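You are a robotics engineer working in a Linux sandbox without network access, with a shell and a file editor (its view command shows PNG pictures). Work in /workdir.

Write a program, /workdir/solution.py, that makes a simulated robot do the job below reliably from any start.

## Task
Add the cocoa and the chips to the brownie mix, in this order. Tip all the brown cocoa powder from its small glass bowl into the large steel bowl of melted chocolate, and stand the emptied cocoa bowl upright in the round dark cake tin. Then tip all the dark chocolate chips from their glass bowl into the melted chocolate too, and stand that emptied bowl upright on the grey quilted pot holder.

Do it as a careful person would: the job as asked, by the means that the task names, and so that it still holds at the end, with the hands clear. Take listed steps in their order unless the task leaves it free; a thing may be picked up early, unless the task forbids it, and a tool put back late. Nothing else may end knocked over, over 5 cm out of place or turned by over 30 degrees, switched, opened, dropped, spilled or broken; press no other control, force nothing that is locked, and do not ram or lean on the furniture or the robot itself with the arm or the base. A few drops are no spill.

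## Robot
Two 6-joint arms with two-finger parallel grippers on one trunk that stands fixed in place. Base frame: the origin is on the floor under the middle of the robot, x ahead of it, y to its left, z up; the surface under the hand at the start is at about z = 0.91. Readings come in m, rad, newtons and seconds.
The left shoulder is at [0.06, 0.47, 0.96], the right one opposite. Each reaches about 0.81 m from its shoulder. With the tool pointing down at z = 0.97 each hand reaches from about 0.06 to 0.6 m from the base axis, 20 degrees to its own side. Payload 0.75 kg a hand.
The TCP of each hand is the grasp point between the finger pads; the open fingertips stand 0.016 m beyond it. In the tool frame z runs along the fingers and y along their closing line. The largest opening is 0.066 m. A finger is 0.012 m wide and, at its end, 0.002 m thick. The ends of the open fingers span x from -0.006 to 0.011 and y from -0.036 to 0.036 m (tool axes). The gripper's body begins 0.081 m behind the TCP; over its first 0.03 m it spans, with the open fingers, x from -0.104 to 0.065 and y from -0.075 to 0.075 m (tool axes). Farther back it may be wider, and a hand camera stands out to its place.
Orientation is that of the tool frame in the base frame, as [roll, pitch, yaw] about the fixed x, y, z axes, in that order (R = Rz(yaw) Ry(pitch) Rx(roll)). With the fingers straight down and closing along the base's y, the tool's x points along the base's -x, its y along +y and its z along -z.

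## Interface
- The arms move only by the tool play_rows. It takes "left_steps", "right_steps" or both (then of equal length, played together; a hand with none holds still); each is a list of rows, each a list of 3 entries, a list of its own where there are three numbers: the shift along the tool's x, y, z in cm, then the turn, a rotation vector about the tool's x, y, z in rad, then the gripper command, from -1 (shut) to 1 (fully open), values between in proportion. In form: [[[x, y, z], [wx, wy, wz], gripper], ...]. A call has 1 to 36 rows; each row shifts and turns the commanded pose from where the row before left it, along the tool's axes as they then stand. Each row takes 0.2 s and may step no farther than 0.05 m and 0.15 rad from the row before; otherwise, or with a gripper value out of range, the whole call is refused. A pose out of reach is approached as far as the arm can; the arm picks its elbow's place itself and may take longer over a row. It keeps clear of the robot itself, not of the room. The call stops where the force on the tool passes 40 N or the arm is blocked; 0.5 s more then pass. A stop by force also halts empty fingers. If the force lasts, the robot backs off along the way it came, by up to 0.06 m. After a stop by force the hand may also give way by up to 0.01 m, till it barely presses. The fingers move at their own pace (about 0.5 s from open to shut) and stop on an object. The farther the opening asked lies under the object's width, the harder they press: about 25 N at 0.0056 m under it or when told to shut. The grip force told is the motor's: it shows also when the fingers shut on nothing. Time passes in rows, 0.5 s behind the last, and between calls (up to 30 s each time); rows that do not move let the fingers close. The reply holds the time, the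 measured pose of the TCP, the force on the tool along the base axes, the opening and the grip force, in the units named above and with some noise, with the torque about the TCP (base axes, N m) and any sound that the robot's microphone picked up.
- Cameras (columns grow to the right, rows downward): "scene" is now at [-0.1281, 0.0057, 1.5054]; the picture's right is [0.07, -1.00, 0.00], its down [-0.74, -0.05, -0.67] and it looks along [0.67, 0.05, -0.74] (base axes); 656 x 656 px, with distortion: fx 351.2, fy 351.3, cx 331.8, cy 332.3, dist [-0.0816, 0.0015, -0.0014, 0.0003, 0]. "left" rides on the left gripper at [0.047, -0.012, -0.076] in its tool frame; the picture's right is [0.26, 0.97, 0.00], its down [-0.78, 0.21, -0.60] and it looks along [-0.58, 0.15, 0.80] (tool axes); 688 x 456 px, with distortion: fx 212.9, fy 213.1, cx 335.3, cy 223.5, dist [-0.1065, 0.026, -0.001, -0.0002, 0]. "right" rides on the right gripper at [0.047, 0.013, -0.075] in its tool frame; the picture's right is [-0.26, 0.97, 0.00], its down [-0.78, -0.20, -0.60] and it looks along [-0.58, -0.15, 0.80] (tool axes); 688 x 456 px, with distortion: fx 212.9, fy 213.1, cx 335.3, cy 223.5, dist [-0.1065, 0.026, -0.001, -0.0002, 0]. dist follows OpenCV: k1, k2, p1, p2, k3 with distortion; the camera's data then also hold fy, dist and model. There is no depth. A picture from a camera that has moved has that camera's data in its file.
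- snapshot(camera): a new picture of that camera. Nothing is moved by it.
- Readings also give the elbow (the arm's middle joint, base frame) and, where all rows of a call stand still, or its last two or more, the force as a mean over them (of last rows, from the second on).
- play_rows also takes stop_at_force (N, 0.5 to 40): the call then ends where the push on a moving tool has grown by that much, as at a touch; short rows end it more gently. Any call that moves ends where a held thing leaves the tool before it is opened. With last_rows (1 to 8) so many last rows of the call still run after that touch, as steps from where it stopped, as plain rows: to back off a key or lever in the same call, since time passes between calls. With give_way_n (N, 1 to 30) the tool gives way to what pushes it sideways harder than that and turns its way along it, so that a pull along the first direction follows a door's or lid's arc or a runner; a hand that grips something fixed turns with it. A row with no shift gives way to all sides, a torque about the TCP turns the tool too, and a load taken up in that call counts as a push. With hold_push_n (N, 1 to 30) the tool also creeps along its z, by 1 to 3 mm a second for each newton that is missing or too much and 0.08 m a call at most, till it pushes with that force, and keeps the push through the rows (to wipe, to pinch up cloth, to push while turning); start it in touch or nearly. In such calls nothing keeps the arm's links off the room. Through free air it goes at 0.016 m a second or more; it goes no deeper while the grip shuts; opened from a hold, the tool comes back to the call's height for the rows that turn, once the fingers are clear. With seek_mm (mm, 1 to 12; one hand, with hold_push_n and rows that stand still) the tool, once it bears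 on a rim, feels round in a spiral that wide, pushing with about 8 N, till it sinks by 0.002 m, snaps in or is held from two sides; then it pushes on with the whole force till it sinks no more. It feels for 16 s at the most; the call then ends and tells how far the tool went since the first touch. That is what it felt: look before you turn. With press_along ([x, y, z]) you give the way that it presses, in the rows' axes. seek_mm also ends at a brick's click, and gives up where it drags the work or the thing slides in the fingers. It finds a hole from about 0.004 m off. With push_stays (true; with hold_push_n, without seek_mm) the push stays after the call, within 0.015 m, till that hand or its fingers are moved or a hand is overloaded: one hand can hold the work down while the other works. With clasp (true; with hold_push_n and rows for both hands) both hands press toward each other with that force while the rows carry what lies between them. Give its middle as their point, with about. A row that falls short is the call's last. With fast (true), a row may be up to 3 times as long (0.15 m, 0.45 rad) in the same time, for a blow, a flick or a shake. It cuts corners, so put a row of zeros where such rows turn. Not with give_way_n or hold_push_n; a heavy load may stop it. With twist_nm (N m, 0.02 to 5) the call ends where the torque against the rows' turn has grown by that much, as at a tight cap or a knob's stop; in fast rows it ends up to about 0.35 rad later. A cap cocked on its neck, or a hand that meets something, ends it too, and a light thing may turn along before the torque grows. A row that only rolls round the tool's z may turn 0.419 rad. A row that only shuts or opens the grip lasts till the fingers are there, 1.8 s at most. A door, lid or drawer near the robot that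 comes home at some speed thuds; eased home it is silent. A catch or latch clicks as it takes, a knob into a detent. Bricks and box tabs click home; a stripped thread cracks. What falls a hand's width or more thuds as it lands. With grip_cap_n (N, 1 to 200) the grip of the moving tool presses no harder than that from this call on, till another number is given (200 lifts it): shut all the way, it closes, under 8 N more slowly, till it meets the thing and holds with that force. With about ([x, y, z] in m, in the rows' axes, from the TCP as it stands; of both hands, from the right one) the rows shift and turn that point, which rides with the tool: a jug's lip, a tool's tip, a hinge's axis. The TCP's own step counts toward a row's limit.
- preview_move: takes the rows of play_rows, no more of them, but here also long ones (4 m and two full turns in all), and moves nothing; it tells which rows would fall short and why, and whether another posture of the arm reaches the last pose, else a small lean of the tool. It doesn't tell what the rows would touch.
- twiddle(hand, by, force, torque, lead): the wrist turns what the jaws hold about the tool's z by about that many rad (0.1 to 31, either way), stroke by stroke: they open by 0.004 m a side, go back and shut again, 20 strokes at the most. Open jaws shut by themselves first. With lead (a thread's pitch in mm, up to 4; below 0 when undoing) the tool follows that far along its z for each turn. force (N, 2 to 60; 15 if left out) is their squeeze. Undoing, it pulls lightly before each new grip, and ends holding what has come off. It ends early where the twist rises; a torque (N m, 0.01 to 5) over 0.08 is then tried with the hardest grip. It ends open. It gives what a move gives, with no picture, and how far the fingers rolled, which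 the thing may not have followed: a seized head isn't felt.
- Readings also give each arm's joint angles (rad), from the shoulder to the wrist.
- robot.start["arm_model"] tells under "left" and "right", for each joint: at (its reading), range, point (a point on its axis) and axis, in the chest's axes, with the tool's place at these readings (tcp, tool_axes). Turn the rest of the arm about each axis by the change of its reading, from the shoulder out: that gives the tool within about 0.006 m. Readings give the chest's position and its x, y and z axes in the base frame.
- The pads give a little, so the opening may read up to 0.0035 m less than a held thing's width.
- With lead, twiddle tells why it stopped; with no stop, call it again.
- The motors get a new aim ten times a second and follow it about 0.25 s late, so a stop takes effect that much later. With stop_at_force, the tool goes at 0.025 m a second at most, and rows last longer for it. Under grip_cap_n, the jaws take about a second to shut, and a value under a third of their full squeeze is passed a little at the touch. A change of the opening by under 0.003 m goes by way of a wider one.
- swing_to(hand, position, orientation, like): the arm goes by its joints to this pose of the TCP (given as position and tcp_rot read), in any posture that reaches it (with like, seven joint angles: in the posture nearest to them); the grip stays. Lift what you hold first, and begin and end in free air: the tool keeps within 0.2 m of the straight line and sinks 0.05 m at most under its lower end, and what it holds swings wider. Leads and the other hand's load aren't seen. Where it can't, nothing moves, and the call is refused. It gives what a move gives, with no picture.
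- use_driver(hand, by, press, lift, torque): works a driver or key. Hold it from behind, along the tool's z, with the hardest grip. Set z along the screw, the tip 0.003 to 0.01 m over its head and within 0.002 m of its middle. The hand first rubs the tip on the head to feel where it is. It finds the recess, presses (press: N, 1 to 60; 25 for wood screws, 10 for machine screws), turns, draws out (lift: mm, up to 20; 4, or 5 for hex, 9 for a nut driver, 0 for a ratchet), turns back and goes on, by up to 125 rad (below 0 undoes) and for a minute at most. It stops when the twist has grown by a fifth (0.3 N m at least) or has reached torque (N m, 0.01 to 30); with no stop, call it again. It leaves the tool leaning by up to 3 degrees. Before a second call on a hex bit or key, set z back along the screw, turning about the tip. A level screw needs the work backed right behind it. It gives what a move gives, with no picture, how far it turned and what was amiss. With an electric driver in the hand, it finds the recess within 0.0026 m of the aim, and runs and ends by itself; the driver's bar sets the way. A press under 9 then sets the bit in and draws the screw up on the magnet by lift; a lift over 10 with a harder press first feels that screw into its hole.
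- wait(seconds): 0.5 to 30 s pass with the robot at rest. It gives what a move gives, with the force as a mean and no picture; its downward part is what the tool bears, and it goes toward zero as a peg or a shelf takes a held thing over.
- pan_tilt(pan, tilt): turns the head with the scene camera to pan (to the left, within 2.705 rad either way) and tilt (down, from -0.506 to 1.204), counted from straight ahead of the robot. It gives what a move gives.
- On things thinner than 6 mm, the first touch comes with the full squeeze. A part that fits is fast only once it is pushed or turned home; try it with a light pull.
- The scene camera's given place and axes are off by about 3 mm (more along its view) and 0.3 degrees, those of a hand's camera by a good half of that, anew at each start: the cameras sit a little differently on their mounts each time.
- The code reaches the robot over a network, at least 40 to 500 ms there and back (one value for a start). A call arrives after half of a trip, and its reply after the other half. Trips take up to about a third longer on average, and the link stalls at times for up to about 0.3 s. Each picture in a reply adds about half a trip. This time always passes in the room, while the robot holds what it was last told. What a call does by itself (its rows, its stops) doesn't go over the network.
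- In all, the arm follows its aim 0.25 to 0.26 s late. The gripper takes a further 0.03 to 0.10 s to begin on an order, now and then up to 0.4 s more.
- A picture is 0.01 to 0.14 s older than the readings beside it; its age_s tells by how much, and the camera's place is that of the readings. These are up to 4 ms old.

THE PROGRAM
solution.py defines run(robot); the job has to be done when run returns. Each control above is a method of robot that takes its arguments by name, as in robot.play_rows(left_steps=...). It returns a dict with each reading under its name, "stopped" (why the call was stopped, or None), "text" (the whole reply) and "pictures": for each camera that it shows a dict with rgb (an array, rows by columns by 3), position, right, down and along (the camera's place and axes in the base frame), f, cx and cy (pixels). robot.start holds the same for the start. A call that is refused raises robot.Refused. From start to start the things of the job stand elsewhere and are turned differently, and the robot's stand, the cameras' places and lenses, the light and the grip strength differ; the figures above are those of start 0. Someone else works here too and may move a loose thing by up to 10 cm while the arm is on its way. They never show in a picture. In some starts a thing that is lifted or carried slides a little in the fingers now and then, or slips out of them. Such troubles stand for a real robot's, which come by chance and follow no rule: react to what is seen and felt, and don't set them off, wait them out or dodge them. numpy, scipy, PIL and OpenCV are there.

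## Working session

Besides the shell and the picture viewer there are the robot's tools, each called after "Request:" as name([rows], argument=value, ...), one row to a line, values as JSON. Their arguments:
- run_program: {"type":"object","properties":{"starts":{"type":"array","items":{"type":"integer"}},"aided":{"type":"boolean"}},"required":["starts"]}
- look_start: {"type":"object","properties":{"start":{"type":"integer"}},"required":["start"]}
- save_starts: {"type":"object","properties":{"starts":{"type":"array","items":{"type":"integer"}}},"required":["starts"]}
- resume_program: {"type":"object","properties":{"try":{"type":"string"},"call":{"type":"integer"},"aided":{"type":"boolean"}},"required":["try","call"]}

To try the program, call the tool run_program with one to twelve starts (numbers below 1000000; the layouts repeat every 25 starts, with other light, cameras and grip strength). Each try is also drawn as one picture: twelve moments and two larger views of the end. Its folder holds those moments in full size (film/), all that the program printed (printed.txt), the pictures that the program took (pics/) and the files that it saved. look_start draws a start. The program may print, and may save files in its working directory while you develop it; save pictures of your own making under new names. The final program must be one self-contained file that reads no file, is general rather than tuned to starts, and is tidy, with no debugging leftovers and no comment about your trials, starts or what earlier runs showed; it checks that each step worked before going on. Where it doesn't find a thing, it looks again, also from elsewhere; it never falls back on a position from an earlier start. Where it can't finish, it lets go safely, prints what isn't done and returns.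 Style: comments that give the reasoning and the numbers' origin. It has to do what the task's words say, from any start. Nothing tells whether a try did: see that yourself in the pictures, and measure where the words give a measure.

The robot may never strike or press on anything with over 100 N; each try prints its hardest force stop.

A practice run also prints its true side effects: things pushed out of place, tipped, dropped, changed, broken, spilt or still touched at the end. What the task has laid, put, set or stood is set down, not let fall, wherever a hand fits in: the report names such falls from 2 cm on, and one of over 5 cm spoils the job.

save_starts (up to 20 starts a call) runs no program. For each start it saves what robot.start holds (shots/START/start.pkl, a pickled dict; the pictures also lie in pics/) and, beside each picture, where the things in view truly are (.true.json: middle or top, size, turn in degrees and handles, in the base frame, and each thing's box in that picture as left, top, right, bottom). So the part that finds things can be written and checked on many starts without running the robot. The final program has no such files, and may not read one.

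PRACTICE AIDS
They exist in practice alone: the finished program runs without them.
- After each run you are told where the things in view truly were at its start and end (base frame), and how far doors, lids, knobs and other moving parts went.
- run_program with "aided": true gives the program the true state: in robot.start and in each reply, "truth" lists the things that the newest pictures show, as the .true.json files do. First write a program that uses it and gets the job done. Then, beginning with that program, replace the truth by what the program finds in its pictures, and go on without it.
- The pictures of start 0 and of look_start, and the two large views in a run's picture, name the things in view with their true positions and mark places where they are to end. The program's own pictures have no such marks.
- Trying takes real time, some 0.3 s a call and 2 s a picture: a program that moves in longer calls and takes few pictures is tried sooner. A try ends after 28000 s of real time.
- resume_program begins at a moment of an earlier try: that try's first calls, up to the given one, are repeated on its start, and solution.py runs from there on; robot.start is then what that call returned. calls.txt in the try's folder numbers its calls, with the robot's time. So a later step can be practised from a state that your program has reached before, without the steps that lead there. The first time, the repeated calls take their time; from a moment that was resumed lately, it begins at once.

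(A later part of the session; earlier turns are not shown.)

View /workdir/view/e4.png

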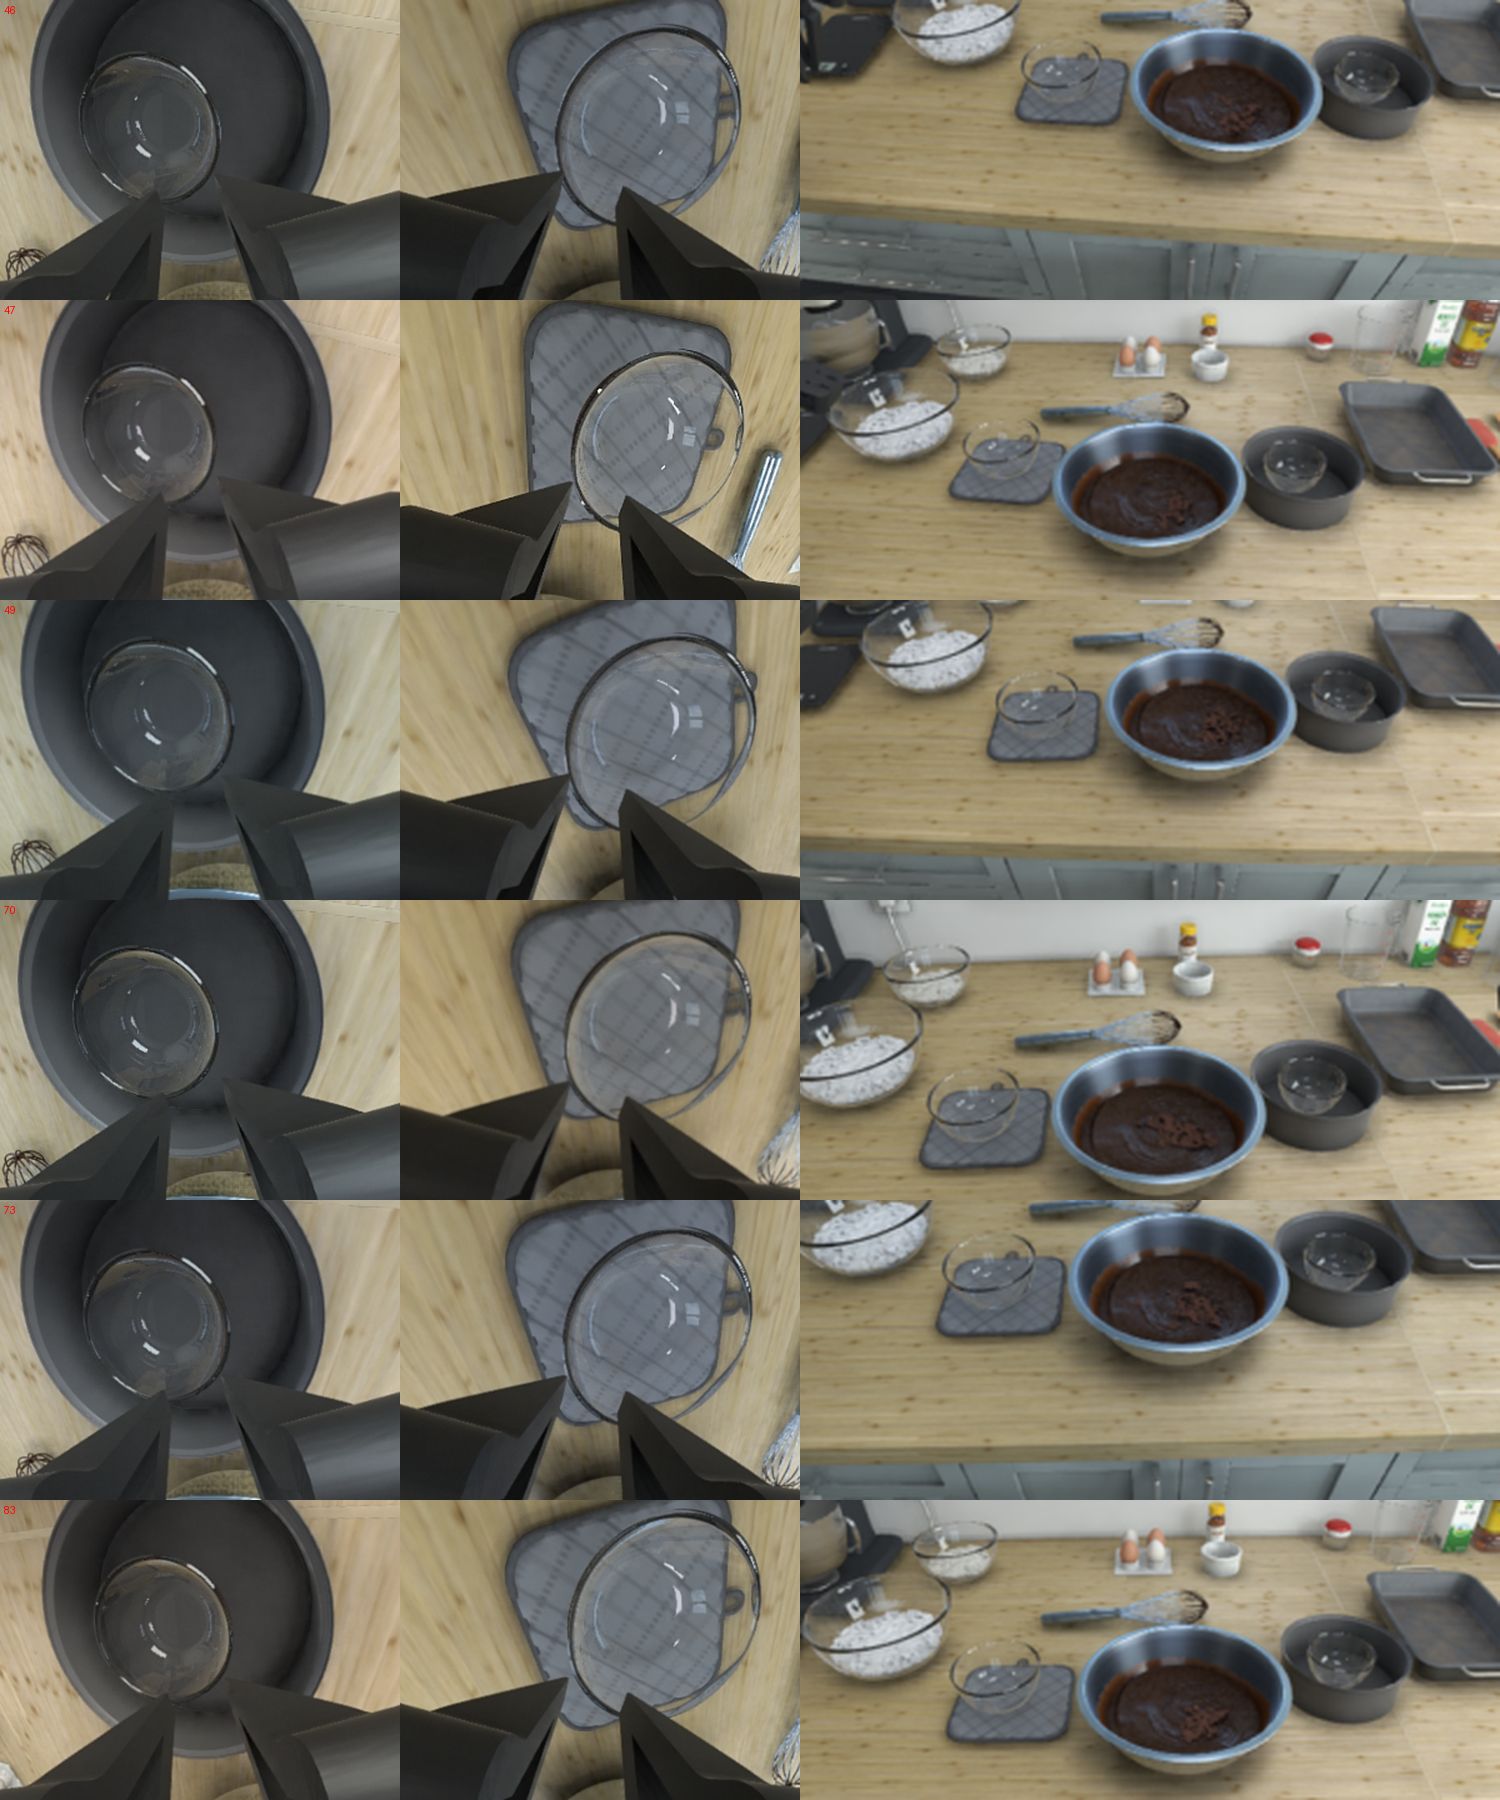

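View /workdir/view/e5.png

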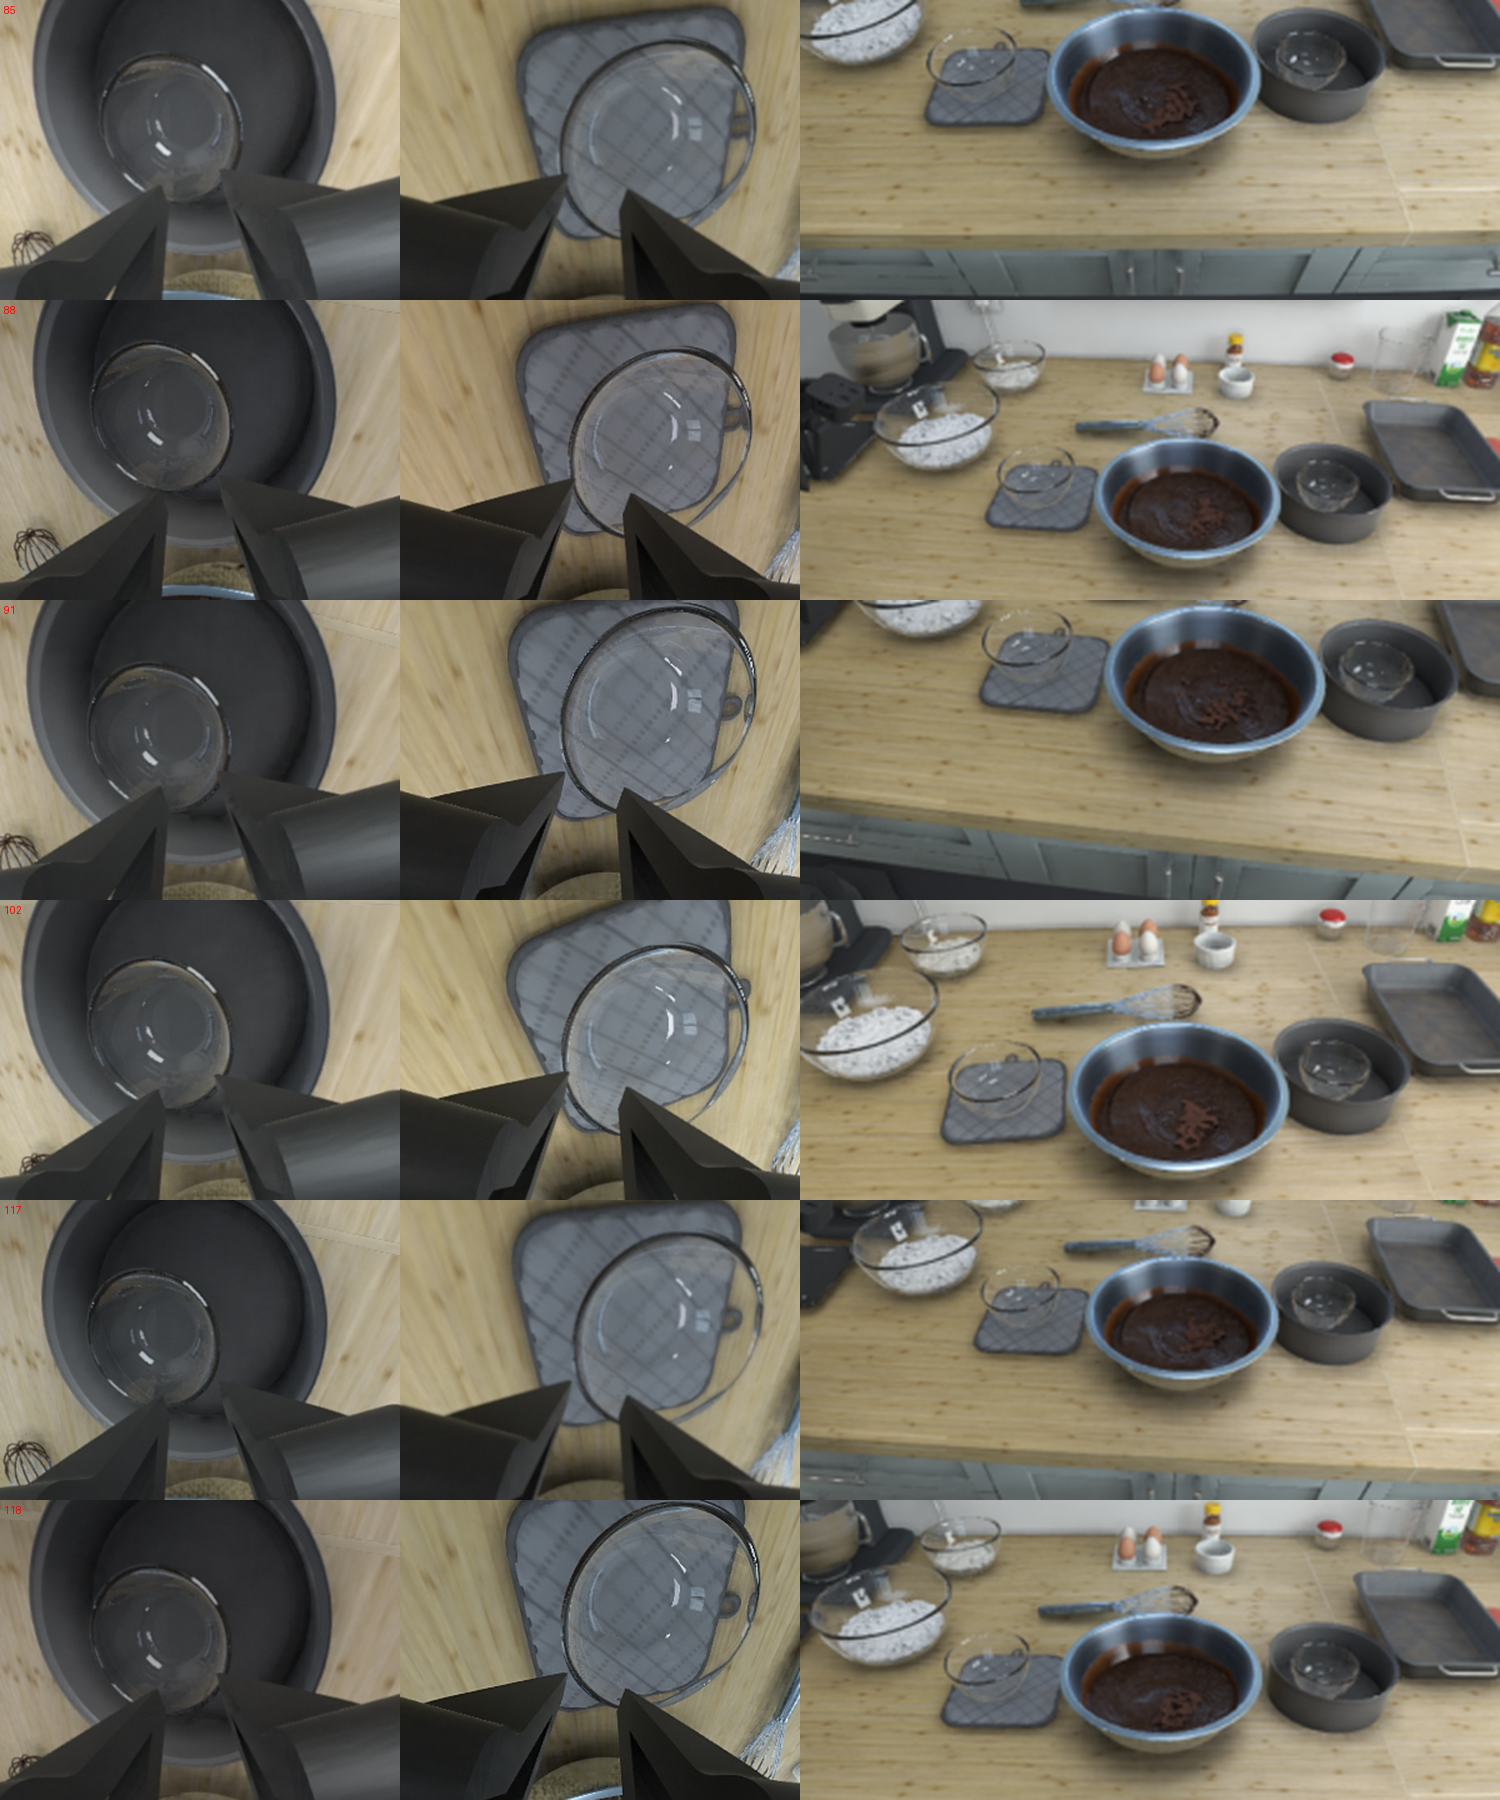

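View /workdir/view/stray.png

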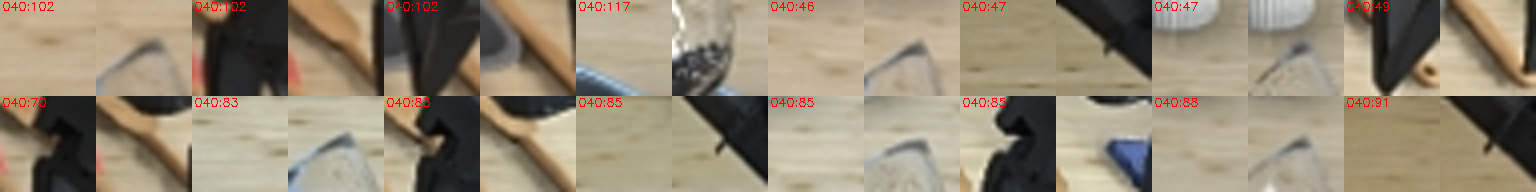

